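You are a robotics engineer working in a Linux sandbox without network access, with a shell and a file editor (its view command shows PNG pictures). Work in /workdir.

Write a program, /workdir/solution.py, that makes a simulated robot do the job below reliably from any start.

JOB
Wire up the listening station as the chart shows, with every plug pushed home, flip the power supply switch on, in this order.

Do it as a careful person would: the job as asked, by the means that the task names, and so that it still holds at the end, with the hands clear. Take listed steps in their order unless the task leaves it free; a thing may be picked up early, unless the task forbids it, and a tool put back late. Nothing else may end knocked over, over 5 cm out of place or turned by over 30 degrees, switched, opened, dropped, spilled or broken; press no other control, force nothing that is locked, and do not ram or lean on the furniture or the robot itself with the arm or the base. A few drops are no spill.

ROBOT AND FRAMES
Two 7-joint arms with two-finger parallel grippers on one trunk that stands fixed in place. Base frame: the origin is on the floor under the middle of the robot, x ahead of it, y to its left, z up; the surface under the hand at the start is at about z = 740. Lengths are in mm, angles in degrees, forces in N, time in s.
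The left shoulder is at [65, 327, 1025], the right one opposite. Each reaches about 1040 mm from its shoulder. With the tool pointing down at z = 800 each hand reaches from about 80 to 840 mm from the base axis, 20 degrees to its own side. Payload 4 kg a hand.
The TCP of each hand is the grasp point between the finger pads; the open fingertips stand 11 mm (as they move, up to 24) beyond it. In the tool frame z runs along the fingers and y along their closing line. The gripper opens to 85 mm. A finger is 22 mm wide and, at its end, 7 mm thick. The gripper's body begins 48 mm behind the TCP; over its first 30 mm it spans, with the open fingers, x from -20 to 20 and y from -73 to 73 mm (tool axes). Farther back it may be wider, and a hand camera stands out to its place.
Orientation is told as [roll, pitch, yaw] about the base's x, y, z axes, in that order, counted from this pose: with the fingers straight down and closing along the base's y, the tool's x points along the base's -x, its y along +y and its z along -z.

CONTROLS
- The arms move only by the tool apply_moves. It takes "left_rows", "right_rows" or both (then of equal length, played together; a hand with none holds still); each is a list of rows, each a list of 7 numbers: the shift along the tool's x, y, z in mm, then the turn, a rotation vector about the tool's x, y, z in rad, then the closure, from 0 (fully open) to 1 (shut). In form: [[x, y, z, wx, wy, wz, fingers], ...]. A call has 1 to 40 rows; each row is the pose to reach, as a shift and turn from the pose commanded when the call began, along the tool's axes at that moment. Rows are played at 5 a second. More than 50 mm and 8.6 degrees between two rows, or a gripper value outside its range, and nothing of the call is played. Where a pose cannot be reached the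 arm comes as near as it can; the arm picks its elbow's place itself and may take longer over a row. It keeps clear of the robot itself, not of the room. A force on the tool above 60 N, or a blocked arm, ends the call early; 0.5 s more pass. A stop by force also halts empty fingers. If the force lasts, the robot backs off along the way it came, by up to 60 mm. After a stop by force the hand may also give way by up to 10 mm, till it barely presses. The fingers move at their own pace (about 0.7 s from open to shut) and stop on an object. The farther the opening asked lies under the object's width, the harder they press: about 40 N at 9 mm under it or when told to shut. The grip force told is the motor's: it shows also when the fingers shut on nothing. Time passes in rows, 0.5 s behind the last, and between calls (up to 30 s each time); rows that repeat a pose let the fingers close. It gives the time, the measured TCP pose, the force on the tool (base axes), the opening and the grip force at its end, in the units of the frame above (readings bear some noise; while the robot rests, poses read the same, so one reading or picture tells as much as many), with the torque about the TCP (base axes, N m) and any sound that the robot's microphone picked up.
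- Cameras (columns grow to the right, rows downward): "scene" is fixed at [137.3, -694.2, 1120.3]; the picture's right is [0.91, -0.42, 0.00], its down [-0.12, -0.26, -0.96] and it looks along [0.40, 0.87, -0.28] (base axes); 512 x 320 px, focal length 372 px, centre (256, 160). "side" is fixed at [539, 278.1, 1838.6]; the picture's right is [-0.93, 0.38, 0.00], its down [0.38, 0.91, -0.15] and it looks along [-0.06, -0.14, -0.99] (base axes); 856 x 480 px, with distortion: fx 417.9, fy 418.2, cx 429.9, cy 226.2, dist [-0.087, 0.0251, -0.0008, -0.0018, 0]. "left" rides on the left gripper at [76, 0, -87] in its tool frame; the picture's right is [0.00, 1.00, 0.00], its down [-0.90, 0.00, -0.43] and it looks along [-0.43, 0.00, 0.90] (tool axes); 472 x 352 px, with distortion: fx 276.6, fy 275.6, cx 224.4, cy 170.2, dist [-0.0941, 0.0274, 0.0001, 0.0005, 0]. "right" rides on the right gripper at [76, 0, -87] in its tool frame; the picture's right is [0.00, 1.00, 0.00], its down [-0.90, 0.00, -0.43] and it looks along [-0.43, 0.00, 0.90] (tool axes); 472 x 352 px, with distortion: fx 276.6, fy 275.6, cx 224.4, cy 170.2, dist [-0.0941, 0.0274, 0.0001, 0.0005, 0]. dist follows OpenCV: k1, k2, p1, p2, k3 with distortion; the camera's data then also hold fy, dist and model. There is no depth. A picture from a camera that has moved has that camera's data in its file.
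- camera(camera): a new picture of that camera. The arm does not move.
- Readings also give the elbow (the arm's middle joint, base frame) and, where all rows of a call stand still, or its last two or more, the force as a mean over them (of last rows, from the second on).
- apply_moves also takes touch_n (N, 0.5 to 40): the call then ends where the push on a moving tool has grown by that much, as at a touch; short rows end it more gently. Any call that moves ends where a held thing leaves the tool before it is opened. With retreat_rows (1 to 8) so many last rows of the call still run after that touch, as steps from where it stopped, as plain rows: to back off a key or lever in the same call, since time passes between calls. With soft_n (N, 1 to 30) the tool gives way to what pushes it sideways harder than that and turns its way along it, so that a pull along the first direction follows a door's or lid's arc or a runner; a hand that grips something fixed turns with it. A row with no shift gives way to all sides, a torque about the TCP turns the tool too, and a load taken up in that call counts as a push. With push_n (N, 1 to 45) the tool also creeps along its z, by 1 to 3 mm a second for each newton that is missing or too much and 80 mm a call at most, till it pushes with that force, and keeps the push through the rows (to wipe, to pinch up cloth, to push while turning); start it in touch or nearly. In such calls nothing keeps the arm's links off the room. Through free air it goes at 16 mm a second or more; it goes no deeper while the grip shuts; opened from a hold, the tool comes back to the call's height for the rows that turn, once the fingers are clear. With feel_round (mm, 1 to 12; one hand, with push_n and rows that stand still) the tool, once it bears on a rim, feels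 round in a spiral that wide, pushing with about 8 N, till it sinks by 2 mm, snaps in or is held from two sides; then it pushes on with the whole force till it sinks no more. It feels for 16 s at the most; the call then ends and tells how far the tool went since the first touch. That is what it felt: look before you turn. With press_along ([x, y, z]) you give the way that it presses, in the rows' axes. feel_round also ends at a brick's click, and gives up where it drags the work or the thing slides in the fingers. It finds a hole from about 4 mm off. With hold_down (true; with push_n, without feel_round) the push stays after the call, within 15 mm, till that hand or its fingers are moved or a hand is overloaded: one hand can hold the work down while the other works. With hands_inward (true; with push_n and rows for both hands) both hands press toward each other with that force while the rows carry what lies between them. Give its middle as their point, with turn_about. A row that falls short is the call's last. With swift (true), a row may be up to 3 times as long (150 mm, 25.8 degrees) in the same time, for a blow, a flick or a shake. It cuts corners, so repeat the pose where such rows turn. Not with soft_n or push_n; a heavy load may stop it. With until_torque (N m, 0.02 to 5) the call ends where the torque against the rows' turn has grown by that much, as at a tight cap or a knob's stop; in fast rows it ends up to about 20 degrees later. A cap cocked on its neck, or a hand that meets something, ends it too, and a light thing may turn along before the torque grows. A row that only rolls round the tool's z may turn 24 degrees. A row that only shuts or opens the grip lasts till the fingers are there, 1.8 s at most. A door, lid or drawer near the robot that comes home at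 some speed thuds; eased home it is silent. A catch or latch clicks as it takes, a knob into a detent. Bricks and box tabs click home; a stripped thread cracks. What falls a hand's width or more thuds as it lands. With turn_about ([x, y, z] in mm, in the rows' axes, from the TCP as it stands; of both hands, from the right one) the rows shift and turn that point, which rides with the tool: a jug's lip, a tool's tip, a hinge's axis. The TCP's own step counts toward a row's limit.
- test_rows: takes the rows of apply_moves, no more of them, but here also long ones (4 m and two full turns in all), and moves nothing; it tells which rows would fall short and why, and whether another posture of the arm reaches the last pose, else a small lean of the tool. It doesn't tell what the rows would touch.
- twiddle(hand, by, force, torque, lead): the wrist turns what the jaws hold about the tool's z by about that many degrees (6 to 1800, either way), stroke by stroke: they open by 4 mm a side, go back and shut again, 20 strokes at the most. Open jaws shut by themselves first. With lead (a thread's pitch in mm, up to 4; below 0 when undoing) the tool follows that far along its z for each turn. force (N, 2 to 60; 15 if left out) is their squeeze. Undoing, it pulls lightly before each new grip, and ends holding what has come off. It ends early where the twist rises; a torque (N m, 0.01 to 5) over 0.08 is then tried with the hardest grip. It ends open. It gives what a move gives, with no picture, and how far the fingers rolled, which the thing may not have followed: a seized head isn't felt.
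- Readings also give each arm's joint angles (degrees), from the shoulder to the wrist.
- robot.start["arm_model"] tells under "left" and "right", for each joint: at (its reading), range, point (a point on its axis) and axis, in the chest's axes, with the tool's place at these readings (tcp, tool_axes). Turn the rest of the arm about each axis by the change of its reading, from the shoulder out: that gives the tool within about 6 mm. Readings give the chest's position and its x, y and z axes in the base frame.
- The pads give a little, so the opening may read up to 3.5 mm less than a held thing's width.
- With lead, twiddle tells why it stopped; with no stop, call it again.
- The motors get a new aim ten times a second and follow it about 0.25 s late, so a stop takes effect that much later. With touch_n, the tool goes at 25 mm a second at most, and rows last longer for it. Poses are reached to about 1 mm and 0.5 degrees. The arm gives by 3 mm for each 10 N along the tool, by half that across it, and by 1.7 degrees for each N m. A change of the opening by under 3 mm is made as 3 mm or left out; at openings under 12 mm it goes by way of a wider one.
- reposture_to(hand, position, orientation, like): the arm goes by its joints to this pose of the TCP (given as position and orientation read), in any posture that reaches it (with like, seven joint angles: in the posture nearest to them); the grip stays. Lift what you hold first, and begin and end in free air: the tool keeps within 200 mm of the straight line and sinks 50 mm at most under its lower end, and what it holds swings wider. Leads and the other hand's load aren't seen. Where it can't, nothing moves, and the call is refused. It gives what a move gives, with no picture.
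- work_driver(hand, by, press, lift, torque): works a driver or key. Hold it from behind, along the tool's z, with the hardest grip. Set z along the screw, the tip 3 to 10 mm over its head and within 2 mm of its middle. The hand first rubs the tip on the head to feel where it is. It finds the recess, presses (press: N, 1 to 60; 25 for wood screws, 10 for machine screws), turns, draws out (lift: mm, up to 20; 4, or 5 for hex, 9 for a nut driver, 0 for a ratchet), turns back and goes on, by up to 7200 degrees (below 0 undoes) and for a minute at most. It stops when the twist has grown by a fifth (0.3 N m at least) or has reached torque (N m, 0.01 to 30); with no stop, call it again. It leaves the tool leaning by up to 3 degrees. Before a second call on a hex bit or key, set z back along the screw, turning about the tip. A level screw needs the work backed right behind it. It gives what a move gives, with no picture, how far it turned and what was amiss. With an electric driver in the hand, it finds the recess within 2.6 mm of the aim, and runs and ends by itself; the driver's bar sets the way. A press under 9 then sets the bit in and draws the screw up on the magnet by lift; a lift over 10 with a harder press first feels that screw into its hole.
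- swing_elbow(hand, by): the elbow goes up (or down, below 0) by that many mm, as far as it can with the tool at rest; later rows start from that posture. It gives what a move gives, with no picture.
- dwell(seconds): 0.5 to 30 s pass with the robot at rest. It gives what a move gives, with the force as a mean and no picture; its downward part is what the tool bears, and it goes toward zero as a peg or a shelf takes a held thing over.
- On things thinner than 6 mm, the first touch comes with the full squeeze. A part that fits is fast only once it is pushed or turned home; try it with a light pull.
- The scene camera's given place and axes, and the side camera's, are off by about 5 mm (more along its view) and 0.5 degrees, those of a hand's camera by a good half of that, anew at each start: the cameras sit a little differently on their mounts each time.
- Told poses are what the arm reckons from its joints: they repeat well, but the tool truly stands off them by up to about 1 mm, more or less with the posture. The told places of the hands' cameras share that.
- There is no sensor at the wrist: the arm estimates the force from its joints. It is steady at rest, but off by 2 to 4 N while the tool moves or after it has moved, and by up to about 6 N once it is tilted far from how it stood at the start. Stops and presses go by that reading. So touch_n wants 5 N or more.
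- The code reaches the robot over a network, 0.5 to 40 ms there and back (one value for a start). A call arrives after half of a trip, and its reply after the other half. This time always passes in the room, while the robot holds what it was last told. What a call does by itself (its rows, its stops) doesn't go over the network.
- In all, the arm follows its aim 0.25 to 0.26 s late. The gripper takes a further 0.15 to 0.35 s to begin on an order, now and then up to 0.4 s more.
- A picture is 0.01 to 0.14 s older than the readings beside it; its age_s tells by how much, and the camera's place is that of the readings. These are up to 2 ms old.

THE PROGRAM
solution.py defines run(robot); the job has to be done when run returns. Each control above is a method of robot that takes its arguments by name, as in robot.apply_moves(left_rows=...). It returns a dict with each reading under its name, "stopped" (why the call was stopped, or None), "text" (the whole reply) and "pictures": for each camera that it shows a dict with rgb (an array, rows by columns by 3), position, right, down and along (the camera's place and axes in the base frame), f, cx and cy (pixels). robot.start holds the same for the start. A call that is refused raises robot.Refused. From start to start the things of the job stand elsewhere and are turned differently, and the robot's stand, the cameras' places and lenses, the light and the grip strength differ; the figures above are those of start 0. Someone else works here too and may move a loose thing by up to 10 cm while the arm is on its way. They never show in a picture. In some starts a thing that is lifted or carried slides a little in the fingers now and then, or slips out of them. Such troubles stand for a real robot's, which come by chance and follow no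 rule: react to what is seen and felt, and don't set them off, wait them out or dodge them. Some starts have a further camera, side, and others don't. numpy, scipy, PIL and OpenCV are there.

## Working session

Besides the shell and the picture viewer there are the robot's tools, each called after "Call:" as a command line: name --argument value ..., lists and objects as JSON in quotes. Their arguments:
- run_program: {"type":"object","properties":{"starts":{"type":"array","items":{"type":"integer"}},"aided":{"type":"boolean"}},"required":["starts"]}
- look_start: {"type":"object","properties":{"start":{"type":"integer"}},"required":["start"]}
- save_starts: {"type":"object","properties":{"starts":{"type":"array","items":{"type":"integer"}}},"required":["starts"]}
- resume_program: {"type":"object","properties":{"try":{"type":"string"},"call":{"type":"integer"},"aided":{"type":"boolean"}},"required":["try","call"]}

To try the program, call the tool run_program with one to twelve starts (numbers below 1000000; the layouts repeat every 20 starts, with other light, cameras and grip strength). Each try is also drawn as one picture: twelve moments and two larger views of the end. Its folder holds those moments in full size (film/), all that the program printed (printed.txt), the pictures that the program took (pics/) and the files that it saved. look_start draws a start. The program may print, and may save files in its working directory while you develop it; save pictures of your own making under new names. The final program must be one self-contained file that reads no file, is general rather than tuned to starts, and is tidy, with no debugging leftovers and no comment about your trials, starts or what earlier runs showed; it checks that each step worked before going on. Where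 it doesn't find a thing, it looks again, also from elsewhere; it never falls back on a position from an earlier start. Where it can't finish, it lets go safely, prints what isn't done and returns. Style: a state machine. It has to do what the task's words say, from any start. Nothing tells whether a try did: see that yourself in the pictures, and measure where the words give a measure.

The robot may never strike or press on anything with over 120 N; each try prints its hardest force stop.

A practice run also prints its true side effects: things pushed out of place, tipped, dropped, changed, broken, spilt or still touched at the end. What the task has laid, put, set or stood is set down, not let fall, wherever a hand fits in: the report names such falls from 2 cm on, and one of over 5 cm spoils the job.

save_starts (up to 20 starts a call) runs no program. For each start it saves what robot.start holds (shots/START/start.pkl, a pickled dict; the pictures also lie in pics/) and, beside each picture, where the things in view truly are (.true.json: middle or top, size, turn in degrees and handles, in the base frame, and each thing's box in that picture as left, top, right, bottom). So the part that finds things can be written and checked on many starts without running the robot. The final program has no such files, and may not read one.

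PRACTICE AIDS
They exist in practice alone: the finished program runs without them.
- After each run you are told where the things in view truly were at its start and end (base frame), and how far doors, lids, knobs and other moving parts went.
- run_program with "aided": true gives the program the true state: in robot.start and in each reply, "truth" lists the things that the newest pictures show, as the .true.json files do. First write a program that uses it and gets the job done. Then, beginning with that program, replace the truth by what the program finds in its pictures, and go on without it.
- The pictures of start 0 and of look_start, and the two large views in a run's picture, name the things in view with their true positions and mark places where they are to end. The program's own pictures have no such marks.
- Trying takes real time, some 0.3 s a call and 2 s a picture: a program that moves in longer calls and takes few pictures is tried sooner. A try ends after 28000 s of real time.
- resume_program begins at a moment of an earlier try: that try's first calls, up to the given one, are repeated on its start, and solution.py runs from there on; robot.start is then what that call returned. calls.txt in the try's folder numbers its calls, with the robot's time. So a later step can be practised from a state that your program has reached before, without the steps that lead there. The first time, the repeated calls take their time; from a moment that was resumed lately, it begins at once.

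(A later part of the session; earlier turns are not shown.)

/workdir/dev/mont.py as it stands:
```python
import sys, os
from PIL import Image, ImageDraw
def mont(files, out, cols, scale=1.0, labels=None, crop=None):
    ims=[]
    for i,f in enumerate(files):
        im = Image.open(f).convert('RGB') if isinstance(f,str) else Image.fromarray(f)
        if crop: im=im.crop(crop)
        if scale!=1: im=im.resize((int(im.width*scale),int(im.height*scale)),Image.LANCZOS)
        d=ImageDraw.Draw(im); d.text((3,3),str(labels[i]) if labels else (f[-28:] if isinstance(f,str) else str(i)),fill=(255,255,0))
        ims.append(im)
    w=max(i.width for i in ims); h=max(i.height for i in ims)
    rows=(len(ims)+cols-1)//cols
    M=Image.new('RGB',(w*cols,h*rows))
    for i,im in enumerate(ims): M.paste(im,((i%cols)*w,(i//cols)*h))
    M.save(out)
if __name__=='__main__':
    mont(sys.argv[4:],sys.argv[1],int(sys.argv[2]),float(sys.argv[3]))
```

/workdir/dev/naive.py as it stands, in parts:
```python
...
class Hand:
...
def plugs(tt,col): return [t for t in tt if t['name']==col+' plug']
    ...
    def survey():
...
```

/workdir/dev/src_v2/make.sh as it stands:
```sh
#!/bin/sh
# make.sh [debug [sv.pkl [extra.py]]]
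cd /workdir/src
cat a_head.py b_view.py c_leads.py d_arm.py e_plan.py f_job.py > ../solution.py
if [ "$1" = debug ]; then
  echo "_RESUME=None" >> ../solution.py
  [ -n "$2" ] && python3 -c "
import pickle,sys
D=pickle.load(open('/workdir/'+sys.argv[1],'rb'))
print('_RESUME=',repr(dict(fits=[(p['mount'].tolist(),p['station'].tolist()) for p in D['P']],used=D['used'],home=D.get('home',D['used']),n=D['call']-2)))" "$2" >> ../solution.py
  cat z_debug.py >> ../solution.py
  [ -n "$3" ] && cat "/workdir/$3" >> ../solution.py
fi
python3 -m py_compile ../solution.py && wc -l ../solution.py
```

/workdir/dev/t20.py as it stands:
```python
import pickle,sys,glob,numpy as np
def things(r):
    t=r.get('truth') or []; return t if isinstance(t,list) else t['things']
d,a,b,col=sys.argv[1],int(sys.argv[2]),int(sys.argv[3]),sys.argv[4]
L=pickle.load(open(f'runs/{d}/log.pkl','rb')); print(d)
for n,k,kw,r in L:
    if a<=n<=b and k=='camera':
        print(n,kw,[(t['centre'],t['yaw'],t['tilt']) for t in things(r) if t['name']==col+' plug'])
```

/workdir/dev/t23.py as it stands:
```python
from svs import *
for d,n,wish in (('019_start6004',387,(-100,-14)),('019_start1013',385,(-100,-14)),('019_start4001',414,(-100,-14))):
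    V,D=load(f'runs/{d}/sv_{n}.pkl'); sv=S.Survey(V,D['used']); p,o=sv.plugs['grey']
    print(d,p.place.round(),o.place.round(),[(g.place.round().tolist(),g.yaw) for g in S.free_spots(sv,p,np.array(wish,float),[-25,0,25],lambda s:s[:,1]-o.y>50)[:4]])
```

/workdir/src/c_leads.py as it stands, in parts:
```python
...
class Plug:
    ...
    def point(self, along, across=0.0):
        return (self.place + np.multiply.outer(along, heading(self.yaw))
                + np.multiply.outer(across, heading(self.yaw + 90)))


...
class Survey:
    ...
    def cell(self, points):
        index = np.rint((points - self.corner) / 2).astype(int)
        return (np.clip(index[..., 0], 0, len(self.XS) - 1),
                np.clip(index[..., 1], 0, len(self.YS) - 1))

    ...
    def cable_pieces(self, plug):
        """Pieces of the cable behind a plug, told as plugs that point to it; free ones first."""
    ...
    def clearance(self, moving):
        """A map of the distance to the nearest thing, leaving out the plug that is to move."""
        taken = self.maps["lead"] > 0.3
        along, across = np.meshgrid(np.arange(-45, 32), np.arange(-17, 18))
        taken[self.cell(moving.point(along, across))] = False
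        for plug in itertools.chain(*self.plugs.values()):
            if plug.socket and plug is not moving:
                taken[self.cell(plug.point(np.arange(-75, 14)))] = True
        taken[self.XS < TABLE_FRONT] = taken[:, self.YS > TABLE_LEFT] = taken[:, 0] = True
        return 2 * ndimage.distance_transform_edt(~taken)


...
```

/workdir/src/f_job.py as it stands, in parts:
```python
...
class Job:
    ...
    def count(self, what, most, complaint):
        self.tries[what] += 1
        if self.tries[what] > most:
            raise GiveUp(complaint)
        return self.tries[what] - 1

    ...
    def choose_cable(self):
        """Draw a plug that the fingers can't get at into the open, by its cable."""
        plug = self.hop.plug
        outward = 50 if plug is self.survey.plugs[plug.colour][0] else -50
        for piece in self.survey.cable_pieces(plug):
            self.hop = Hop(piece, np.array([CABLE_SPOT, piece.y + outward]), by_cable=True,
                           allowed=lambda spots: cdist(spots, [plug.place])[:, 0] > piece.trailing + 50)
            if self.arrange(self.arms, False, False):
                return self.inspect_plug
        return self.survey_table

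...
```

```bash
cd /workdir; cut -c1-200 runs/024_start6004/dbg.txt; python3 dev/svs.py runs/024_start6004
```

```text
580s sv424 h9  | None grey [-62, -25, 53] -> screen video l  choose_cable
 580s #426 choose_cable -> inspect_plug
582s sv424 h9  | None grey~ [-103, -67, 27] -> [-212, -121, 25] l  
 585s #430    grasp -> let_go opening 24.0 dz 2.7 F [-2, -1, 6]
593s sv437 h9  | None grey [-62, -24, 54] -> screen video l  choose_cable
 593s #437 choose_cable -> inspect_plug
596s sv437 h9  | None grey~ [-102, -68, 28] -> [-212, -122, 25] l  
 599s #441    grasp -> let_go opening 24.3 dz 2.7 F [-1, 0, 8]
610s sv448 h9  | None grey [-62, -24, 54] -> [-68, -186, 0] l {'tilt': 0, 'gap': 5.0, 'along': -9} 
 617s #455    carry -> set_aside opening 21.3 F [3, 0, -7]
 622s #456 set_aside -> set_down
635s sv464 h9  | None grey [-146, -31, 72] -> screen video l  
      push True dy -0.2 yz [1.2, 0.8] yaw 0 tilt 87 [(-1.3, -14, 0, 4, 'S'), (-1.2, -21, 0, 5), (-1.2, 1, -1, 2)]
 654s #483 sv483 h10 
 657s #485 inspect_switch -> press_switch
      ! call 491 None [] click
 667s #495 press_switch -> inspect_switch
 670s #498 inspect_switch -> None
```

View /workdir/dev/m.png

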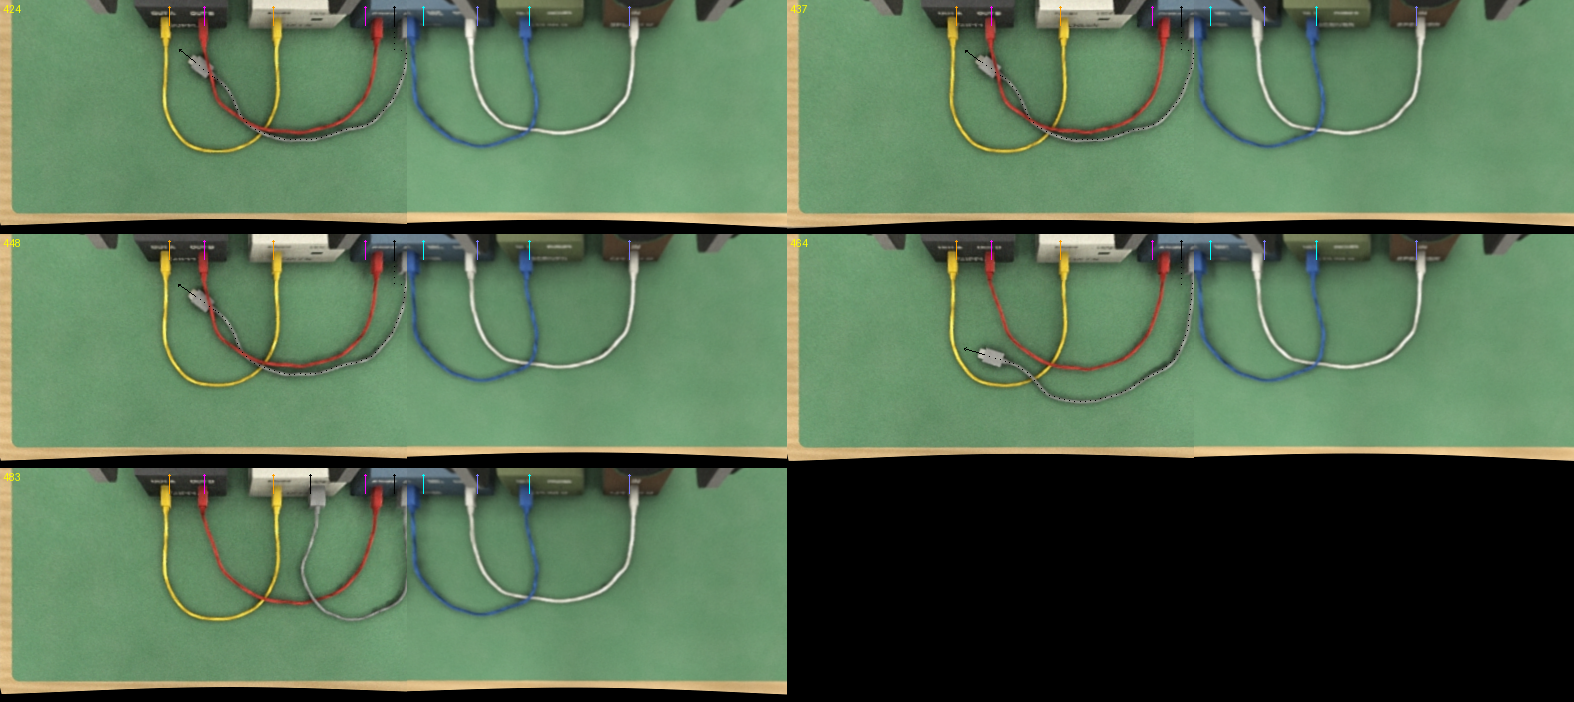

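```bash
cd /workdir; python3 - <<'E'
def edit(p,pairs):
    s=open(p).read()
    for a,b in pairs:
        assert s.count(a)==1,(p,a,s.count(a))
        s=s.replace(a,b)
    open(p,'w').write(s)
edit('src/c_leads.py',[('''        for plug in itertools.chain(*self.plugs.values()):
            if plug.socket and plug is not moving:
                taken[self.cell(plug.point(np.arange(-75, 14)))] = True
''','''        raised = np.meshgrid(np.arange(-90, 14), np.arange(-8, 9))   # a plug could slip under it
        for plug in itertools.chain(*self.plugs.values()):
            if plug.socket and plug is not moving:
                taken[self.cell(plug.point(*raised))] = True
''')])
edit('src/f_job.py',[('''        for piece in self.survey.cable_pieces(plug):
''','''        for piece in self.survey.cable_pieces(plug)[self.tries["grasp", plug.colour] // 2:]:
''')])
E
src/make.sh debug; python3 dev/t23.py
```

```text
1493 ../solution.py
019_start6004 [-70. 215.] [-77. -80.] [([-100.0, 82.0], np.float64(0.0)), ([-100.0, 74.0], np.float64(0.0)), ([-92.0, 82.0], np.float64(0.0)), ([-108.0, 74.0], np.float64(0.0))]
019_start1013 [-69. 215.] [-76. -79.] [([-124.0, 2.0], np.float64(0.0)), ([-124.0, -6.0], np.float64(0.0)), ([-100.0, 98.0], np.float64(0.0)), ([-100.0, 106.0], np.float64(0.0))]
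019_start4001 [-68. 216.] [-73. -82.] [([-100.0, 90.0], np.float64(0.0)), ([-92.0, 90.0], np.float64(0.0)), ([-108.0, 90.0], np.float64(0.0)), ([-100.0, 82.0], np.float64(0.0))]
```

Call:
run_program --starts '[11013,12002,13001,14004,15017,16018,17007,18000,19003,20005]' --aided true

```text
start 11013: the program ran to its end; ended at 655 s after 493 calls; force stops 0; side effects: none; picture: runs/025_start11013/film.png
truly, at the start (base frame, mm): yellow lead middle [404.0, 146.0, 742.0]; yellow plug middle [507.0, 175.0, 746.0], turned -81.0 degrees; yellow plug middle [517.0, 108.0, 746.0], turned -81.0 degrees; red lead middle [361.0, -254.0, 742.0]; red plug middle [441.0, -171.0, 746.0], turned -61.0 degrees; red plug middle [474.0, -230.0, 746.0], turned -61.0 degrees; grey lead middle [401.0, 343.0, 742.0]; grey plug middle [516.0, 338.0, 745.0], turned -110.0 degrees; grey plug middle [493.0, 274.0, 745.0], turned -110.0 degrees; blue lead middle [421.0, -410.0, 743.0]; blue plug middle [524.0, -355.0, 746.0], turned -79.0 degrees; blue plug middle [537.0, -422.0, 746.0], turned -79.0 degrees; white lead middle [317.0, -22.0, 742.0]; white plug middle [404.0, 58.0, 745.0], turned -64.0 degrees; white plug middle [434.0, -4.0, 745.0], turned -64.0 degrees; power supply switch middle [622.0, 335.0, 804.0], turned to -12.0 degrees (shut -12.0, open 12.0)
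truly, at the end (base frame, mm): yellow lead middle [459.0, 300.0, 751.0]; yellow plug middle [565.0, 361.0, 769.0], turned -89.0 degrees; yellow plug middle [565.0, 206.0, 769.0], turned -90.0 degrees; red lead middle [466.0, 189.0, 752.0]; red plug middle [565.0, 309.0, 769.0], turned -89.0 degrees; red plug middle [565.0, 66.0, 769.0], turned -90.0 degrees; grey lead middle [455.0, 85.0, 753.0]; grey plug middle [565.0, 150.0, 770.0], turned -90.0 degrees; grey plug middle [565.0, 24.0, 770.0], turned -91.0 degrees; blue lead middle [457.0, -97.0, 753.0]; blue plug middle [567.0, -20.0, 770.0], turned -90.0 degrees; blue plug middle [567.0, -180.0, 770.0], turned -90.0 degrees; white lead middle [464.0, -218.0, 752.0]; white plug middle [568.0, -102.0, 770.0], turned -90.0 degrees; white plug middle [568.0, -330.0, 770.0], turned -90.0 degrees; power supply switch middle [623.0, 335.0, 804.0], turned to 12.0 degrees (shut -12.0, open 12.0)
truly, parts that move: power supply switch turns from -12 (shut) to 12 (open) degrees: -12 at the start, -12 to 12 on the way, 12 at the end
hops 24 clasps 0 switch 2 odd 1
! reposture 29 right None
Wired up and switched on.

start 12002: the program ran to its end; ended at 883 s after 644 calls; force stops 0; side effects: none; picture: runs/025_start12002/film.png
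truly, at the start (base frame, mm): yellow lead middle [457.0, 134.0, 742.0]; yellow plug middle [572.0, 131.0, 746.0], turned -108.0 degrees; yellow plug middle [551.0, 67.0, 746.0], turned -108.0 degrees; red lead middle [401.0, -252.0, 742.0]; red plug middle [516.0, -256.0, 746.0], turned -109.0 degrees; red plug middle [494.0, -321.0, 746.0], turned -109.0 degrees; grey lead middle [481.0, 300.0, 742.0]; grey plug middle [591.0, 333.0, 745.0], turned -90.0 degrees; grey plug middle [590.0, 265.0, 745.0], turned -90.0 degrees; blue lead middle [466.0, -476.0, 743.0]; blue plug middle [534.0, -381.0, 746.0], turned -53.0 degrees; blue plug middle [576.0, -435.0, 746.0], turned -53.0 degrees; white lead middle [382.0, -83.0, 742.0]; white plug middle [484.0, -25.0, 745.0], turned -77.0 degrees; white plug middle [499.0, -91.0, 745.0], turned -77.0 degrees; power supply switch middle [672.0, 235.0, 804.0], turned to -12.0 degrees (shut -12.0, open 12.0)
truly, at the end (base frame, mm): yellow lead middle [507.0, 188.0, 751.0]; yellow plug middle [615.0, 261.0, 769.0], turned -89.0 degrees; yellow plug middle [615.0, 107.0, 769.0], turned -91.0 degrees; red lead middle [516.0, 85.0, 752.0]; red plug middle [615.0, 209.0, 769.0], turned -90.0 degrees; red plug middle [616.0, -34.0, 770.0], turned -90.0 degrees; grey lead middle [505.0, -15.0, 752.0]; grey plug middle [615.0, 50.0, 769.0], turned -90.0 degrees; grey plug middle [615.0, -76.0, 770.0], turned -91.0 degrees; blue lead middle [508.0, -204.0, 752.0]; blue plug middle [617.0, -120.0, 770.0], turned -89.0 degrees; blue plug middle [617.0, -279.0, 770.0], turned -90.0 degrees; white lead middle [519.0, -312.0, 760.0]; white plug middle [618.0, -202.0, 770.0], turned -57.0 degrees; white plug middle [618.0, -430.0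, 770.0], turned -90.0 degrees; power supply switch middle [673.0, 235.0, 804.0], turned to 12.0 degrees (shut -12.0, open 12.0)
truly, parts that move: power supply switch turns from -12 (shut) to 12 (open) degrees: -12 at the start, -12 to 12 on the way, 12 at the end
hops 32 clasps 0 switch 2 odd 23
217s sv159 h2  | -230 white [-147, -260, 12] -> [-68, -194, 0] l  choose_cable
217s #159 choose_cable -> inspect_plug
226s #164    grasp -> carry_plug opening 2.5 dz 0.2 F [0, 1, 3]
236s #165    carry -> set_down opening 2.5 F [1, 0, 2]
244s sv173 h2 [('white', [-19, -169], 0.54)] | -230 white [-19, -169, -120] -> None None  choose_cable
244s #173 choose_cable -> inspect_plug
Wired up and switched on.

start 13001: the program ran to its end; ended at 699 s after 529 calls; force stops 0; side effects: none; picture: runs/025_start13001/film.png
truly, at the start (base frame, mm): yellow lead middle [322.0, 140.0, 744.0]; yellow plug middle [439.0, 162.0, 746.0], turned -87.0 degrees; yellow plug middle [425.0, 101.0, 746.0], turned -97.0 degrees; red lead middle [308.0, -177.0, 742.0]; red plug middle [423.0, -179.0, 746.0], turned -108.0 degrees; red plug middle [402.0, -244.0, 746.0], turned -108.0 degrees; grey lead middle [372.0, 216.0, 743.0]; grey plug middle [468.0, 280.0, 745.0], turned -74.0 degrees; grey plug middle [486.0, 215.0, 745.0], turned -76.0 degrees; blue lead middle [242.0, -364.0, 741.0]; blue plug middle [357.0, -344.0, 746.0], turned -97.0 degrees; blue plug middle [349.0, -412.0, 746.0], turned -97.0 degrees; white lead middle [359.0, 23.0, 742.0]; white plug middle [477.0, 23.0, 745.0], turned -106.0 degrees; white plug middle [456.0, -42.0, 745.0], turned -107.0 degrees; power supply switch middle [572.0, 285.0, 804.0], turned to -12.0 degrees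 (shut -12.0, open 12.0)
truly, at the end (base frame, mm): yellow lead middle [408.0, 231.0, 751.0]; yellow plug middle [515.0, 311.0, 769.0], turned -89.0 degrees; yellow plug middle [516.0, 156.0, 770.0], turned -91.0 degrees; red lead middle [416.0, 138.0, 753.0]; red plug middle [516.0, 259.0, 770.0], turned -90.0 degrees; red plug middle [515.0, 16.0, 769.0], turned -91.0 degrees; grey lead middle [405.0, 31.0, 754.0]; grey plug middle [515.0, 100.0, 771.0], turned -90.0 degrees; grey plug middle [515.0, -26.0, 770.0], turned -90.0 degrees; blue lead middle [407.0, -155.0, 752.0]; blue plug middle [517.0, -70.0, 770.0], turned -90.0 degrees; blue plug middle [517.0, -230.0, 770.0], turned -90.0 degrees; white lead middle [414.0, -264.0, 752.0]; white plug middle [518.0, -152.0, 770.0], turned -90.0 degrees; white plug middle [518.0, -380.0, 770.0], turned -90.0 degrees; power supply switch middle [574.0, 285.0, 804.0], turned to 12.0 degrees (shut -12.0, open 12.0)
truly, parts that move: power supply switch turns from -12 (shut) to 12 (open) degrees: -12 at the start, -12 to 12 on the way, 12 at the end
hops 27 clasps 1 switch 2 odd 2
! reposture 26 left None
238s #155    grasp -> carry_plug opening 12.0 dz 1.3 F [1, 1, 2]
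Wired up and switched on.

start 14004: the program ran to its end; ended at 625 s after 475 calls; force stops 0; side effects: none; picture: runs/025_start14004/film.png
truly, at the start (base frame, mm): yellow lead middle [444.0, 141.0, 746.0]; yellow plug middle [534.0, 219.0, 746.0], turned -66.0 degrees; yellow plug middle [562.0, 157.0, 746.0], turned -66.0 degrees; red lead middle [350.0, -127.0, 742.0]; red plug middle [428.0, -41.0, 746.0], turned -59.0 degrees; red plug middle [463.0, -99.0, 746.0], turned -59.0 degrees; grey lead middle [431.0, 441.0, 742.0]; grey plug middle [546.0, 447.0, 745.0], turned -104.0 degrees; grey plug middle [529.0, 381.0, 745.0], turned -104.0 degrees; blue lead middle [429.0, -343.0, 743.0]; blue plug middle [534.0, -292.0, 746.0], turned -81.0 degrees; blue plug middle [544.0, -359.0, 746.0], turned -81.0 degrees; white lead middle [392.0, 107.0, 742.0]; white plug middle [509.0, 108.0, 745.0], turned -106.0 degrees; white plug middle [490.0, 42.0, 745.0], turned -106.0 degrees; power supply switch middle [672.0, 385.0, 804.0], turned to -12.0 degrees (shut -12.0, open 12.0)
truly, at the end (base frame, mm): yellow lead middle [503.0, 333.0, 755.0]; yellow plug middle [615.0, 411.0, 769.0], turned -89.0 degrees; yellow plug middle [615.0, 256.0, 769.0], turned -91.0 degrees; red lead middle [516.0, 238.0, 756.0]; red plug middle [615.0, 359.0, 769.0], turned -89.0 degrees; red plug middle [616.0, 116.0, 770.0], turned -91.0 degrees; grey lead middle [505.0, 137.0, 754.0]; grey plug middle [615.0, 200.0, 771.0], turned -90.0 degrees; grey plug middle [615.0, 74.0, 769.0], turned -90.0 degrees; blue lead middle [507.0, -48.0, 753.0]; blue plug middle [617.0, 30.0, 770.0], turned -90.0 degrees; blue plug middle [617.0, -130.0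, 770.0], turned -90.0 degrees; white lead middle [514.0, -165.0, 752.0]; white plug middle [618.0, -52.0, 770.0], turned -90.0 degrees; white plug middle [618.0, -280.0, 770.0], turned -90.0 degrees; power supply switch middle [674.0, 385.0, 804.0], turned to 12.0 degrees (shut -12.0, open 12.0)
truly, parts that move: power supply switch turns from -12 (shut) to 12 (open) degrees: -12 at the start, -12 to 12 on the way, 12 at the end
hops 25 clasps 0 switch 2 odd 0

Wired up and switched on.

start 15017: the program ran to its end; ended at 656 s after 498 calls; force stops 0; side effects: none; picture: runs/025_start15017/film.png
truly, at the start (base frame, mm): yellow lead middle [365.0, 311.0, 742.0]; yellow plug middle [480.0, 299.0, 746.0], turned -113.0 degrees; yellow plug middle [453.0, 236.0, 746.0], turned -113.0 degrees; red lead middle [265.0, -135.0, 742.0]; red plug middle [373.0, -92.0, 746.0], turned -86.0 degrees; red plug middle [378.0, -160.0, 746.0], turned -86.0 degrees; grey lead middle [319.0, 460.0, 742.0]; grey plug middle [434.0, 446.0, 745.0], turned -114.0 degrees; grey plug middle [406.0, 384.0, 745.0], turned -114.0 degrees; blue lead middle [272.0, -369.0, 742.0]; blue plug middle [342.0, -276.0, 746.0], turned -54.0 degrees; blue plug middle [382.0, -331.0, 746.0], turned -54.0 degrees; white lead middle [263.0, 63.0, 742.0]; white plug middle [369.0, 114.0, 745.0], turned -81.0 degrees; white plug middle [379.0, 47.0, 745.0], turned -81.0 degrees; power supply switch middle [572.0, 385.0, 804.0], turned to -12.0 degrees (shut -12.0, open 12.0)
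truly, at the end (base frame, mm): yellow lead middle [407.0, 339.0, 751.0]; yellow plug middle [515.0, 411.0, 769.0], turned -90.0 degrees; yellow plug middle [515.0, 256.0, 769.0], turned -91.0 degrees; red lead middle [417.0, 238.0, 752.0]; red plug middle [516.0, 359.0, 770.0], turned -90.0 degrees; red plug middle [515.0, 116.0, 769.0], turned -91.0 degrees; grey lead middle [406.0, 136.0, 754.0]; grey plug middle [515.0, 200.0, 770.0], turned -90.0 degrees; grey plug middle [515.0, 74.0, 770.0], turned -90.0 degrees; blue lead middle [407.0, -47.0, 753.0]; blue plug middle [517.0, 30.0, 770.0], turned -90.0 degrees; blue plug middle [517.0, -130.0, 770.0], turned -90.0 degrees; white lead middle [414.0, -165.0, 752.0]; white plug middle [518.0, -52.0, 770.0], turned -90.0 degrees; white plug middle [518.0, -280.0, 770.0], turned -90.0 degrees; power supply switch middle [574.0, 385.0, 804.0], turned to 12.0 degrees (shut -12.0, open 12.0)
truly, parts that move: power supply switch turns from -12 (shut) to 12 (open) degrees: -12 at the start, -12 to 12 on the way, 12 at the end
hops 26 clasps 0 switch 2 odd 0

Wired up and switched on.

start 16018: the program ran to its end; ended at 632 s after 474 calls; force stops 0; side effects: none; picture: runs/025_start16018/film.png
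truly, at the start (base frame, mm): yellow lead middle [372.0, 200.0, 742.0]; yellow plug middle [488.0, 187.0, 746.0], turned -112.0 degrees; yellow plug middle [459.0, 126.0, 746.0], turned -116.0 degrees; red lead middle [402.0, -175.0, 742.0]; red plug middle [515.0, -151.0, 746.0], turned -95.0 degrees; red plug middle [509.0, -218.0, 746.0], turned -95.0 degrees; grey lead middle [370.0, 333.0, 742.0]; grey plug middle [488.0, 373.0, 745.0], turned -82.0 degrees; grey plug middle [474.0, 300.0, 745.0], turned -91.0 degrees; blue lead middle [303.0, -282.0, 742.0]; blue plug middle [388.0, -201.0, 747.0], turned -63.0 degrees; blue plug middle [418.0, -262.0, 746.0], turned -64.0 degrees; white lead middle [407.0, -44.0, 742.0]; white plug middle [523.0, -28.0, 745.0], turned -99.0 degrees; white plug middle [512.0, -95.0, 745.0], turned -99.0 degrees; power supply switch middle [622.0, 335.0, 804.0], turned to -12.0 degrees (shut -12.0, open 12.0)
truly, at the end (base frame, mm): yellow lead middle [457.0, 289.0, 751.0]; yellow plug middle [565.0, 361.0, 769.0], turned -90.0 degrees; yellow plug middle [565.0, 206.0, 769.0], turned -91.0 degrees; red lead middle [466.0, 188.0, 752.0]; red plug middle [565.0, 309.0, 769.0], turned -89.0 degrees; red plug middle [565.0, 66.0, 769.0], turned -91.0 degrees; grey lead middle [456.0, 86.0, 753.0]; grey plug middle [565.0, 150.0, 770.0], turned -90.0 degrees; grey plug middle [565.0, 24.0, 770.0], turned -90.0 degrees; blue lead middle [457.0, -97.0, 752.0]; blue plug middle [567.0, -20.0, 770.0], turned -90.0 degrees; blue plug middle [567.0, -180.0, 769.0], turned -90.0 degrees; white lead middle [464.0, -217.0, 752.0]; white plug middle [568.0, -102.0, 770.0], turned -90.0 degrees; white plug middle [568.0, -330.0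, 770.0], turned -90.0 degrees; power supply switch middle [623.0, 335.0, 804.0], turned to 12.0 degrees (shut -12.0, open 12.0)
truly, parts that move: power supply switch turns from -12 (shut) to 12 (open) degrees: -12 at the start, -12 to 12 on the way, 12 at the end
hops 24 clasps 0 switch 2 odd 1
! reposture 29 right None
Wired up and switched on.

start 17007: the program ran to its end; ended at 803 s after 603 calls; force stops 0; side effects: none; picture: runs/025_start17007/film.png
truly, at the start (base frame, mm): yellow lead middle [424.0, 362.0, 744.0]; yellow plug middle [540.0, 344.0, 746.0], turned -112.0 degrees; yellow plug middle [510.0, 290.0, 746.0], turned -117.0 degrees; red lead middle [474.0, 52.0, 742.0]; red plug middle [584.0, 16.0, 746.0], turned -125.0 degrees; red plug middle [545.0, -39.0, 746.0], turned -125.0 degrees; grey lead middle [402.0, 480.0, 743.0]; grey plug middle [524.0, 511.0, 745.0], turned -91.0 degrees; grey plug middle [495.0, 453.0, 746.0], turned -82.0 degrees; blue lead middle [476.0, -206.0, 743.0]; blue plug middle [590.0, -179.0, 746.0], turned -94.0 degrees; blue plug middle [586.0, -247.0, 746.0], turned -94.0 degrees; white lead middle [396.0, 142.0, 743.0]; white plug middle [516.0, 119.0, 745.0], turned -118.0 degrees; white plug middle [467.0, 41.0, 746.0], turned -130.0 degrees; power supply switch middle [672.0, 435.0, 804.0], turned to -12.0 degrees (shut -12.0, open 12.0)
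truly, at the end (base frame, mm): yellow lead middle [507.0, 386.0, 751.0]; yellow plug middle [616.0, 461.0, 769.0], turned -90.0 degrees; yellow plug middle [616.0, 306.0, 770.0], turned -90.0 degrees; red lead middle [516.0, 287.0, 752.0]; red plug middle [615.0, 409.0, 769.0], turned -89.0 degrees; red plug middle [615.0, 166.0, 769.0], turned -91.0 degrees; grey lead middle [507.0, 190.0, 753.0]; grey plug middle [615.0, 250.0, 770.0], turned -90.0 degrees; grey plug middle [615.0, 124.0, 769.0], turned -91.0 degrees; blue lead middle [507.0, 3.0, 752.0]; blue plug middle [617.0, 80.0, 770.0], turned -90.0 degrees; blue plug middle [617.0, -80.0, 770.0], turned -90.0 degrees; white lead middle [513.0, -117.0, 752.0]; white plug middle [618.0, -2.0, 770.0], turned -90.0 degrees; white plug middle [618.0, -230.0, 770.0], turned -90.0 degrees; power supply switch middle [674.0, 435.0, 804.0], turned to 12.0 degrees (shut -12.0, open 12.0)
truly, parts that move: power supply switch turns from -12 (shut) to 12 (open) degrees: -12 at the start, -12 to 12 on the way, 12 at the end
hops 33 clasps 1 switch 2 odd 0

Wired up and switched on.

start 18000: the program ran to its end; ended at 621 s after 473 calls; force stops 0; side effects: none; picture: runs/025_start18000/film.png
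truly, at the start (base frame, mm): yellow lead middle [426.0, 275.0, 742.0]; yellow plug middle [509.0, 355.0, 746.0], turned -63.0 degrees; yellow plug middle [540.0, 294.0, 746.0], turned -63.0 degrees; red lead middle [342.0, -33.0, 741.0]; red plug middle [446.0, 16.0, 746.0], turned -82.0 degrees; red plug middle [456.0, -52.0, 746.0], turned -82.0 degrees; grey lead middle [437.0, 442.0, 742.0]; grey plug middle [538.0, 496.0, 745.0], turned -79.0 degrees; grey plug middle [551.0, 429.0, 745.0], turned -79.0 degrees; blue lead middle [379.0, -190.0, 743.0]; blue plug middle [496.0, -195.0, 746.0], turned -109.0 degrees; blue plug middle [474.0, -259.0, 746.0], turned -109.0 degrees; white lead middle [416.0, 113.0, 742.0]; white plug middle [525.0, 155.0, 745.0], turned -86.0 degrees; white plug middle [530.0, 87.0, 745.0], turned -86.0 degrees; power supply switch middle [672.0, 435.0, 804.0], turned to -12.0 degrees (shut -12.0, open 12.0)
truly, at the end (base frame, mm): yellow lead middle [507.0, 389.0, 751.0]; yellow plug middle [615.0, 461.0, 769.0], turned -90.0 degrees; yellow plug middle [615.0, 306.0, 769.0], turned -91.0 degrees; red lead middle [517.0, 288.0, 752.0]; red plug middle [615.0, 409.0, 769.0], turned -89.0 degrees; red plug middle [615.0, 166.0, 769.0], turned -91.0 degrees; grey lead middle [506.0, 185.0, 753.0]; grey plug middle [615.0, 250.0, 770.0], turned -90.0 degrees; grey plug middle [615.0, 124.0, 770.0], turned -90.0 degrees; blue lead middle [507.0, 3.0, 753.0]; blue plug middle [617.0, 80.0, 770.0], turned -90.0 degrees; blue plug middle [617.0, -80.0, 770.0], turned -90.0 degrees; white lead middle [514.0, -115.0, 752.0]; white plug middle [618.0, -2.0, 770.0], turned -90.0 degrees; white plug middle [618.0, -230.0, 770.0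], turned -90.0 degrees; power supply switch middle [674.0, 435.0, 804.0], turned to 12.0 degrees (shut -12.0, open 12.0)
truly, parts that move: power supply switch turns from -12 (shut) to 12 (open) degrees: -12 at the start, -12 to 12 on the way, 12 at the end
hops 25 clasps 0 switch 2 odd 0

Wired up and switched on.

start 19003: the program ran to its end; ended at 749 s after 572 calls; force stops 0; side effects: none; picture: runs/025_start19003/film.png
truly, at the start (base frame, mm): yellow lead middle [502.0, 107.0, 742.0]; yellow plug middle [614.0, 154.0, 746.0], turned -98.0 degrees; yellow plug middle [604.0, 87.0, 746.0], turned -98.0 degrees; red lead middle [516.0, -282.0, 742.0]; red plug middle [631.0, -288.0, 746.0], turned -110.0 degrees; red plug middle [608.0, -352.0, 746.0], turned -110.0 degrees; grey lead middle [430.0, 247.0, 742.0]; grey plug middle [545.0, 250.0, 745.0], turned -106.0 degrees; grey plug middle [526.0, 184.0, 745.0], turned -106.0 degrees; blue lead middle [504.0, -449.0, 743.0]; blue plug middle [607.0, -394.0, 746.0], turned -79.0 degrees; blue plug middle [620.0, -461.0, 746.0], turned -79.0 degrees; white lead middle [495.0, -56.0, 742.0]; white plug middle [611.0, -74.0, 745.0], turned -116.0 degrees; white plug middle [582.0, -136.0, 745.0], turned -116.0 degrees; power supply switch middle [722.0, 235.0, 804.0], turned to -12.0 degrees (shut -12.0, open 12.0)
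truly, at the end (base frame, mm): yellow lead middle [560.0, 166.0, 752.0]; yellow plug middle [665.0, 261.0, 770.0], turned -89.0 degrees; yellow plug middle [665.0, 106.0, 769.0], turned -91.0 degrees; red lead middle [566.0, 85.0, 752.0]; red plug middle [665.0, 209.0, 769.0], turned -89.0 degrees; red plug middle [665.0, -33.0, 769.0], turned -91.0 degrees; grey lead middle [556.0, -14.0, 754.0]; grey plug middle [665.0, 50.0, 770.0], turned -90.0 degrees; grey plug middle [665.0, -76.0, 770.0], turned -90.0 degrees; blue lead middle [557.0, -198.0, 753.0]; blue plug middle [668.0, -120.0, 770.0], turned -90.0 degrees; blue plug middle [667.0, -280.0, 770.0], turned -90.0 degrees; white lead middle [564.0, -314.0, 752.0]; white plug middle [668.0, -202.0, 770.0], turned -90.0 degrees; white plug middle [668.0, -430.0, 770.0], turned -90.0 degrees; power supply switch middle [723.0, 235.0, 804.0], turned to 12.0 degrees (shut -12.0, open 12.0)
truly, parts that move: power supply switch turns from -12 (shut) to 12 (open) degrees: -12 at the start, -12 to 12 on the way, 12 at the end
hops 30 clasps 0 switch 2 odd 2
push False dy 0.0 yz [0.3, 1.1] yaw 0 tilt 93 [(-7.0, -8, 2, 1), (-6.0, -16, 3, 3), (-5.9, -26, 6, 6), (-6.1, -34, 8, 7), (-6.1, -37, 6, 7), (-5.6, -3
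145s #96 set_aside -> set_down
Wired up and switched on.

start 20005: the program ran to its end; ended at 754 s after 574 calls; force stops 0; side effects: none; picture: runs/025_start20005/film.png
truly, at the start (base frame, mm): yellow lead middle [420.0, 135.0, 744.0]; yellow plug middle [508.0, 209.0, 746.0], turned -67.0 degrees; yellow plug middle [535.0, 146.0, 746.0], turned -68.0 degrees; red lead middle [336.0, -192.0, 742.0]; red plug middle [451.0, -205.0, 746.0], turned -113.0 degrees; red plug middle [424.0, -267.0, 746.0], turned -113.0 degrees; grey lead middle [378.0, 240.0, 743.0]; grey plug middle [461.0, 320.0, 745.0], turned -63.0 degrees; grey plug middle [491.0, 259.0, 746.0], turned -63.0 degrees; blue lead middle [368.0, -412.0, 743.0]; blue plug middle [473.0, -360.0, 746.0], turned -81.0 degrees; blue plug middle [484.0, -428.0, 746.0], turned -81.0 degrees; white lead middle [365.0, -2.0, 742.0]; white plug middle [473.0, 44.0, 745.0], turned -84.0 degrees; white plug middle [480.0, -24.0, 745.0], turned -84.0 degrees; power supply switch middle [622.0, 285.0, 804.0], turned to -12.0 degrees (shut -12.0, open 12.0)
truly, at the end (base frame, mm): yellow lead middle [456.0, 235.0, 752.0]; yellow plug middle [565.0, 311.0, 769.0], turned -90.0 degrees; yellow plug middle [566.0, 156.0, 770.0], turned -90.0 degrees; red lead middle [466.0, 136.0, 752.0]; red plug middle [565.0, 259.0, 769.0], turned -90.0 degrees; red plug middle [565.0, 17.0, 769.0], turned -91.0 degrees; grey lead middle [456.0, 37.0, 751.0]; grey plug middle [565.0, 100.0, 769.0], turned -90.0 degrees; grey plug middle [565.0, -26.0, 769.0], turned -91.0 degrees; blue lead middle [457.0, -148.0, 752.0]; blue plug middle [567.0, -70.0, 770.0], turned -89.0 degrees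; blue plug middle [568.0, -230.0, 770.0], turned -90.0 degrees; white lead middle [464.0, -267.0, 753.0]; white plug middle [568.0, -152.0, 770.0], turned -90.0 degrees; white plug middle [568.0, -380.0, 770.0], turned -90.0 degrees; power supply switch middle [623.0, 285.0, 804.0], turned to 12.0 degrees (shut -12.0, open 12.0)
truly, parts that move: power supply switch turns from -12 (shut) to 12 (open) degrees: -12 at the start, -12 to 12 on the way, 12 at the end
hops 31 clasps 1 switch 2 odd 1
! reposture 26 right None
Wired up and switched on.
```

```bash
cd /workdir; sed -n '9,48p' runs/025_start12002/dbg.txt | cut -c1-170; echo; grep -B2 -A4 "push False" runs/025_start19003/dbg.txt | cut -c1-330
```

```text
139s sv99 h2  | -50 red [-113, -491, -18] -> [-60, -254, 0] r  
161s sv114 h2 ['r>w'] | -50 red [-133, -551, -66] -> [-60, -320, -25] r  
181s sv129 h2 ['r>w'] | -50 red [-63, -256, 28] -> [-68, -22, 0] l  
201s sv144 h2 ['r>w', 'r>w'] | -50 red [-62, -317, -34] -> [-68, -86, 0] l  
217s sv159 h2  | -230 white [-147, -260, 12] -> [-68, -194, 0] l  choose_cable
 217s #159 choose_cable -> inspect_plug
221s sv159 h2  | -230 white~ [-209, -264, -13] -> [-60, -190, 0] l  
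 226s #164    grasp -> carry_plug opening 2.5 dz 0.2 F [0, 1, 3]
 236s #165    carry -> set_down opening 2.5 F [1, 0, 2]
244s sv173 h2 [('white', [-19, -169], 0.54)] | -230 white [-19, -169, -120] -> None None  choose_cable
 244s #173 choose_cable -> inspect_plug
248s sv173 h2 [('white', [-19, -169], 0.54)] | -230 white~ [-49, -191, -2] -> [-180, -125, 0] l  
 253s #178    grasp -> carry_plug opening 2.2 dz 0.4 F [0, 1, 1]
 264s #179    carry -> set_down opening 2.2 F [2, 1, 1]
276s sv187 h2 ['w>r'] | -230 white [-141, -97, 51] -> [-68, -194, 0] l {'tilt': 0, 'gap': 5.0, 'along': -2} 
301s sv202 h2 ['w>r', 'w>r'] | None blue [-96, -616, 38] -> [-100, -371, 0] r  
322s sv217 h2 ['w>r', 'w>r'] | None blue [-56, -661, -48] -> receiver net r  
      push True dy -0.5 yz [-0.5, 0.3] yaw 0 tilt 90 [(-1.9, -12, 0, 0, 'S'), (-0.6, -20, -1, 6), (-0.7, -7, -1, 2)]
349s sv238 h3 ['w>r', 'w>r'] | None blue [-96, -372, 32] -> computer net r  
      push True dy 0.1 yz [0.1, 0.3] yaw 0 tilt 91 [(-6.9, -7, 0, 1), (-4.4, -11, -2, 1), (-4.5, -20, -4, 4), (-3.8, -27, -4, 5), (0.0, -28, -2, 4), (1.9, -34, -4, 3, 'S'
379s sv264 h4 ['w>r', 'w>r'] | None white [-117, -271, -8] -> [-100, -466, 0] r  
400s sv279 h4  | None white [-72, -204, 60] -> [-100, -400, 0] r  
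420s sv294 h4  | None white [-99, -464, -28] -> speaker in r  
      push True dy -0.1 yz [-0.3, 0.3] yaw 0 tilt 89 [(-1.4, -17, 1, 4, 'S'), (-1.2, -24, 1, 5), (-1.2, 0, 1, 0)]
449s sv318 h5  | None white [-94, -415, 75] -> computer sound r  
      push False dy -0.3 yz [0.4, 3.3] yaw 1 tilt 79 [(-11.1, -15, -3, 4), (-11.4, -22, -3, 5), (-11.7, -33, -3, 6), (-11.6, -38, -3, 5), (3.9, -24, -1, 5), (4.2, -33, -1
 476s #340 set_aside -> set_down
488s sv348 h5  | None white [-97, -440, 45] -> computer sound r  
      ! call 365 stopped in row 3 (right hand): the arm was blocked; the commanded pose is now the measured one [] None
      push False dy -0.4 yz [-0.6, 3.3] yaw 1 tilt 74 [(-10.7, -17, -1, 5), (-11.0, -23, -3, 4), (-11.4, -32, -2, 5), (-11.5, -35, -2, 5), (-11.5, -36, -3, 5), (-11.1, -3
      push False dy -0.4 yz [-0.6, 3.3] yaw 1 tilt 74 [(-8.4, -13, -1, 4), (-8.9, -21, -2, 5), (-9.1, -32, -3, 6), (-7.3, -38, -4, 6), (4.1, -24, 0, 7), (4.2, -33, -1, 6)
 532s #380 set_aside -> set_down
544s sv388 h5  | None white [-232, -436, 22] -> computer sound r  
 548s #394    grasp -> let_go opening 15.1 dz -0.4 F [0, 1, 0]
560s sv401 h5  | None white [-232, -437, 24] -> computer sound r  
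 564s #407    grasp -> let_go opening 14.8 dz -0.1 F [-1, 2, 1]
571s sv414 h5  | None white [-236, -433, 15] -> computer sound r  choose_cable
 571s #414 choose_cable -> inspect_plug
577s sv414 h5  | None white~ [-258, -549, 118] -> [-148, -611, -25] r  
 582s #420    grasp -> carry_plug opening 2.5 dz 0.4 F [-1, 1, 1]

      push True dy -0.6 yz [0.6, 1.1] yaw 0 tilt 90 [(-2.3, -10, 2, 2, 'S'), (-1.1, -15, 3, 2), (-1.0, -2, 2, 1)]
117s sv75 h1  | None yellow [-74, -148, -27] -> screen power l  
      push False dy 0.0 yz [0.3, 1.1] yaw 0 tilt 93 [(-7.0, -8, 2, 1), (-6.0, -16, 3, 3), (-5.9, -26, 6, 6), (-6.1, -34, 8, 7), (-6.1, -37, 6, 7), (-5.6, -37, 8, 7), (-5.0, -38, 6, 6), (-4.4, -38, 5, 5), (-3.6, -1, -1, 6)]
 145s #96 set_aside -> set_down
157s sv104 h1  | None yellow [-150, -100, -30] -> screen power l  
      push True dy -0.2 yz [-0.7, 2.1] yaw 0 tilt 90 [(-1.6, -26, 4, 7, 'S'), (-1.4, -34, 6, 7), (-1.3, -2, 0, 2)]
187s sv129 h2  | -100 red [-49, -523, -20] -> [-164, -287, 0] r  
```

```bash
cd /workdir; sed -n '49,70p' runs/025_start12002/dbg.txt | cut -c1-220; python3 dev/svs.py runs/025_start12002 159 173 187 294 318 348 388 414; python3 dev/t20.py 025_start12002 158 470 white | cut -c1-170 | grep left
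```

```text
 590s #421    carry -> set_down opening 2.5 F [-1, 1, 1]
603s sv429 h5  | None white [-171, -526, 159] -> [-68, -436, 68] r {'tilt': 0, 'gap': 5.0, 'along': -2, 'turn': np.float64(-180.0)} 
631s sv444 h5  | None white [-73, -431, 117] -> computer sound r  
      ! call 464 stopped in row 3 (right hand): the arm was blocked; the commanded pose is now the measured one [] None
      push False dy 0.0 yz [-0.5, 0.3] yaw -179 tilt 99 [(-12.3, -23, -1, 5), (-11.6, -30, -2, 3), (-11.3, -30, -2, 2), (-10.5, -29, 0, 1), (-9.7, -28, -2, 0), (-8.7, -30, -4, 2), (-7.8, -1, 1, -1)]
 664s #466 set_aside -> set_down
677s sv474 h5  | None white [-203, -493, 82] -> computer sound r  
      push True dy -0.3 yz [-2.1, 0.3] yaw 49 tilt 91 [(-5.6, -8, 0, 0), (-5.1, -19, -2, 4), (-4.4, -25, -3, 4), (-4.3, -31, -3, 5), (-4.3, -32, -4, 8), (3.7, -30, -1, 2, 'S'), (4.1, -32, -3, 4), (4.0, -2, 2, -1)]
707s sv499 h6  | None red [-67, -89, 12] -> computer power l  
      push True dy -0.8 yz [-0.4, 1.9] yaw 0 tilt 88 [(-2.4, -15, 1, 3, 'S'), (-1.3, -20, 4, 4), (-1.2, -3, 2, 2)]
729s sv518 h7  | None red [-74, -25, 41] -> supply out B l  
      push True dy -0.3 yz [-0.0, 1.9] yaw 0 tilt 90 [(0.2, -19, 0, 5, 'S'), (0.7, -28, 2, 6), (0.7, 1, 0, 2)]
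753s sv539 h8  | None grey [-67, 154, 10] -> [-76, -82, 0] l  
772s sv554 h8  | None grey [-68, 212, 51] -> [-124, -8, 0] l  
791s sv569 h8  | None grey [-76, -80, -27] -> computer video l  
      push True dy -0.4 yz [0.8, 0.9] yaw 0 tilt 87 [(-0.9, -18, 1, 3, 'S'), (-0.7, -25, 2, 4), (-0.6, -1, 0, 1)]
819s sv591 h9  | None grey [-116, -23, 69] -> [-68, -186, 0] l {'tilt': 0, 'gap': 5.0, 'along': -2} 
846s sv606 h9  | None grey [-70, -185, 0] -> screen video l  
      push True dy -0.3 yz [-0.7, 0.9] yaw 0 tilt 88 [(-1.3, -21, 2, 2, 'S'), (-1.1, -28, 3, 4), (-1.1, 0, 0, 1)]
 865s #626 sv626 h10 
 867s #628 inspect_switch -> press_switch
      ! call 637 None [] click
158 {'camera': 'left'} [([484.0, -25.0, 745.0], -78.0, 90), ([502.0, -36.0, 745.0], -67.0, 90)]
172 {'camera': 'left'} [([616.0, 77.0, 747.0], -31.0, 88), ([509.0, -37.0, 745.0], -75.0, 90)]
186 {'camera': 'left'} [([489.0, 140.0, 747.0], -38.0, 85), ([514.0, -37.0, 745.0], -99.0, 90)]
189 {'camera': 'left'} [([489.0, 140.0, 747.0], -38.0, 85), ([514.0, -37.0, 745.0], -99.0, 90)]
201 {'camera': 'left'} [([560.0, 40.0, 747.0], -79.0, 86), ([514.0, -37.0, 745.0], -99.0, 90)]
216 {'camera': 'left'} [([560.0, 40.0, 747.0], -79.0, 86), ([514.0, -37.0, 745.0], -99.0, 90)]
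237 {'camera': 'left'} [([560.0, 40.0, 747.0], -79.0, 86), ([514.0, -37.0, 745.0], -99.0, 90)]
263 {'camera': 'left'} [([560.0, 40.0, 747.0], -79.0, 86), ([514.0, -37.0, 745.0], -99.0, 90)]
278 {'camera': 'left'} [([556.0, 31.0, 747.0], -30.0, 84), ([532.0, -232.0, 746.0], -112.0, 88)]
293 {'camera': 'left'} [([532.0, -163.0, 748.0], -101.0, 78), ([533.0, -231.0, 746.0], -119.0, 88)]
317 {'camera': 'left'} [([534.0, -179.0, 747.0], -15.0, 80), ([618.0, -430.0, 769.0], -90.0, 91)]
347 {'camera': 'left'} [([532.0, -205.0, 749.0], -44.0, 73), ([618.0, -430.0, 770.0], -90.0, 91)]
387 {'camera': 'left'} [([398.0, -201.0, 752.0], -53.0, 65), ([618.0, -430.0, 770.0], -91.0, 90)]
400 {'camera': 'left'} [([398.0, -202.0, 752.0], -53.0, 65), ([618.0, -430.0, 770.0], -91.0, 90)]
413 {'camera': 'left'} [([398.0, -202.0, 752.0], -51.0, 65), ([618.0, -430.0, 770.0], -91.0, 90)]
428 {'camera': 'left'} [([457.0, -291.0, 745.0], -112.0, 90), ([618.0, -430.0, 770.0], -90.0, 90)]
443 {'camera': 'left'} [([555.0, -196.0, 748.0], -153.0, 90), ([618.0, -430.0, 770.0], -90.0, 90)]
```

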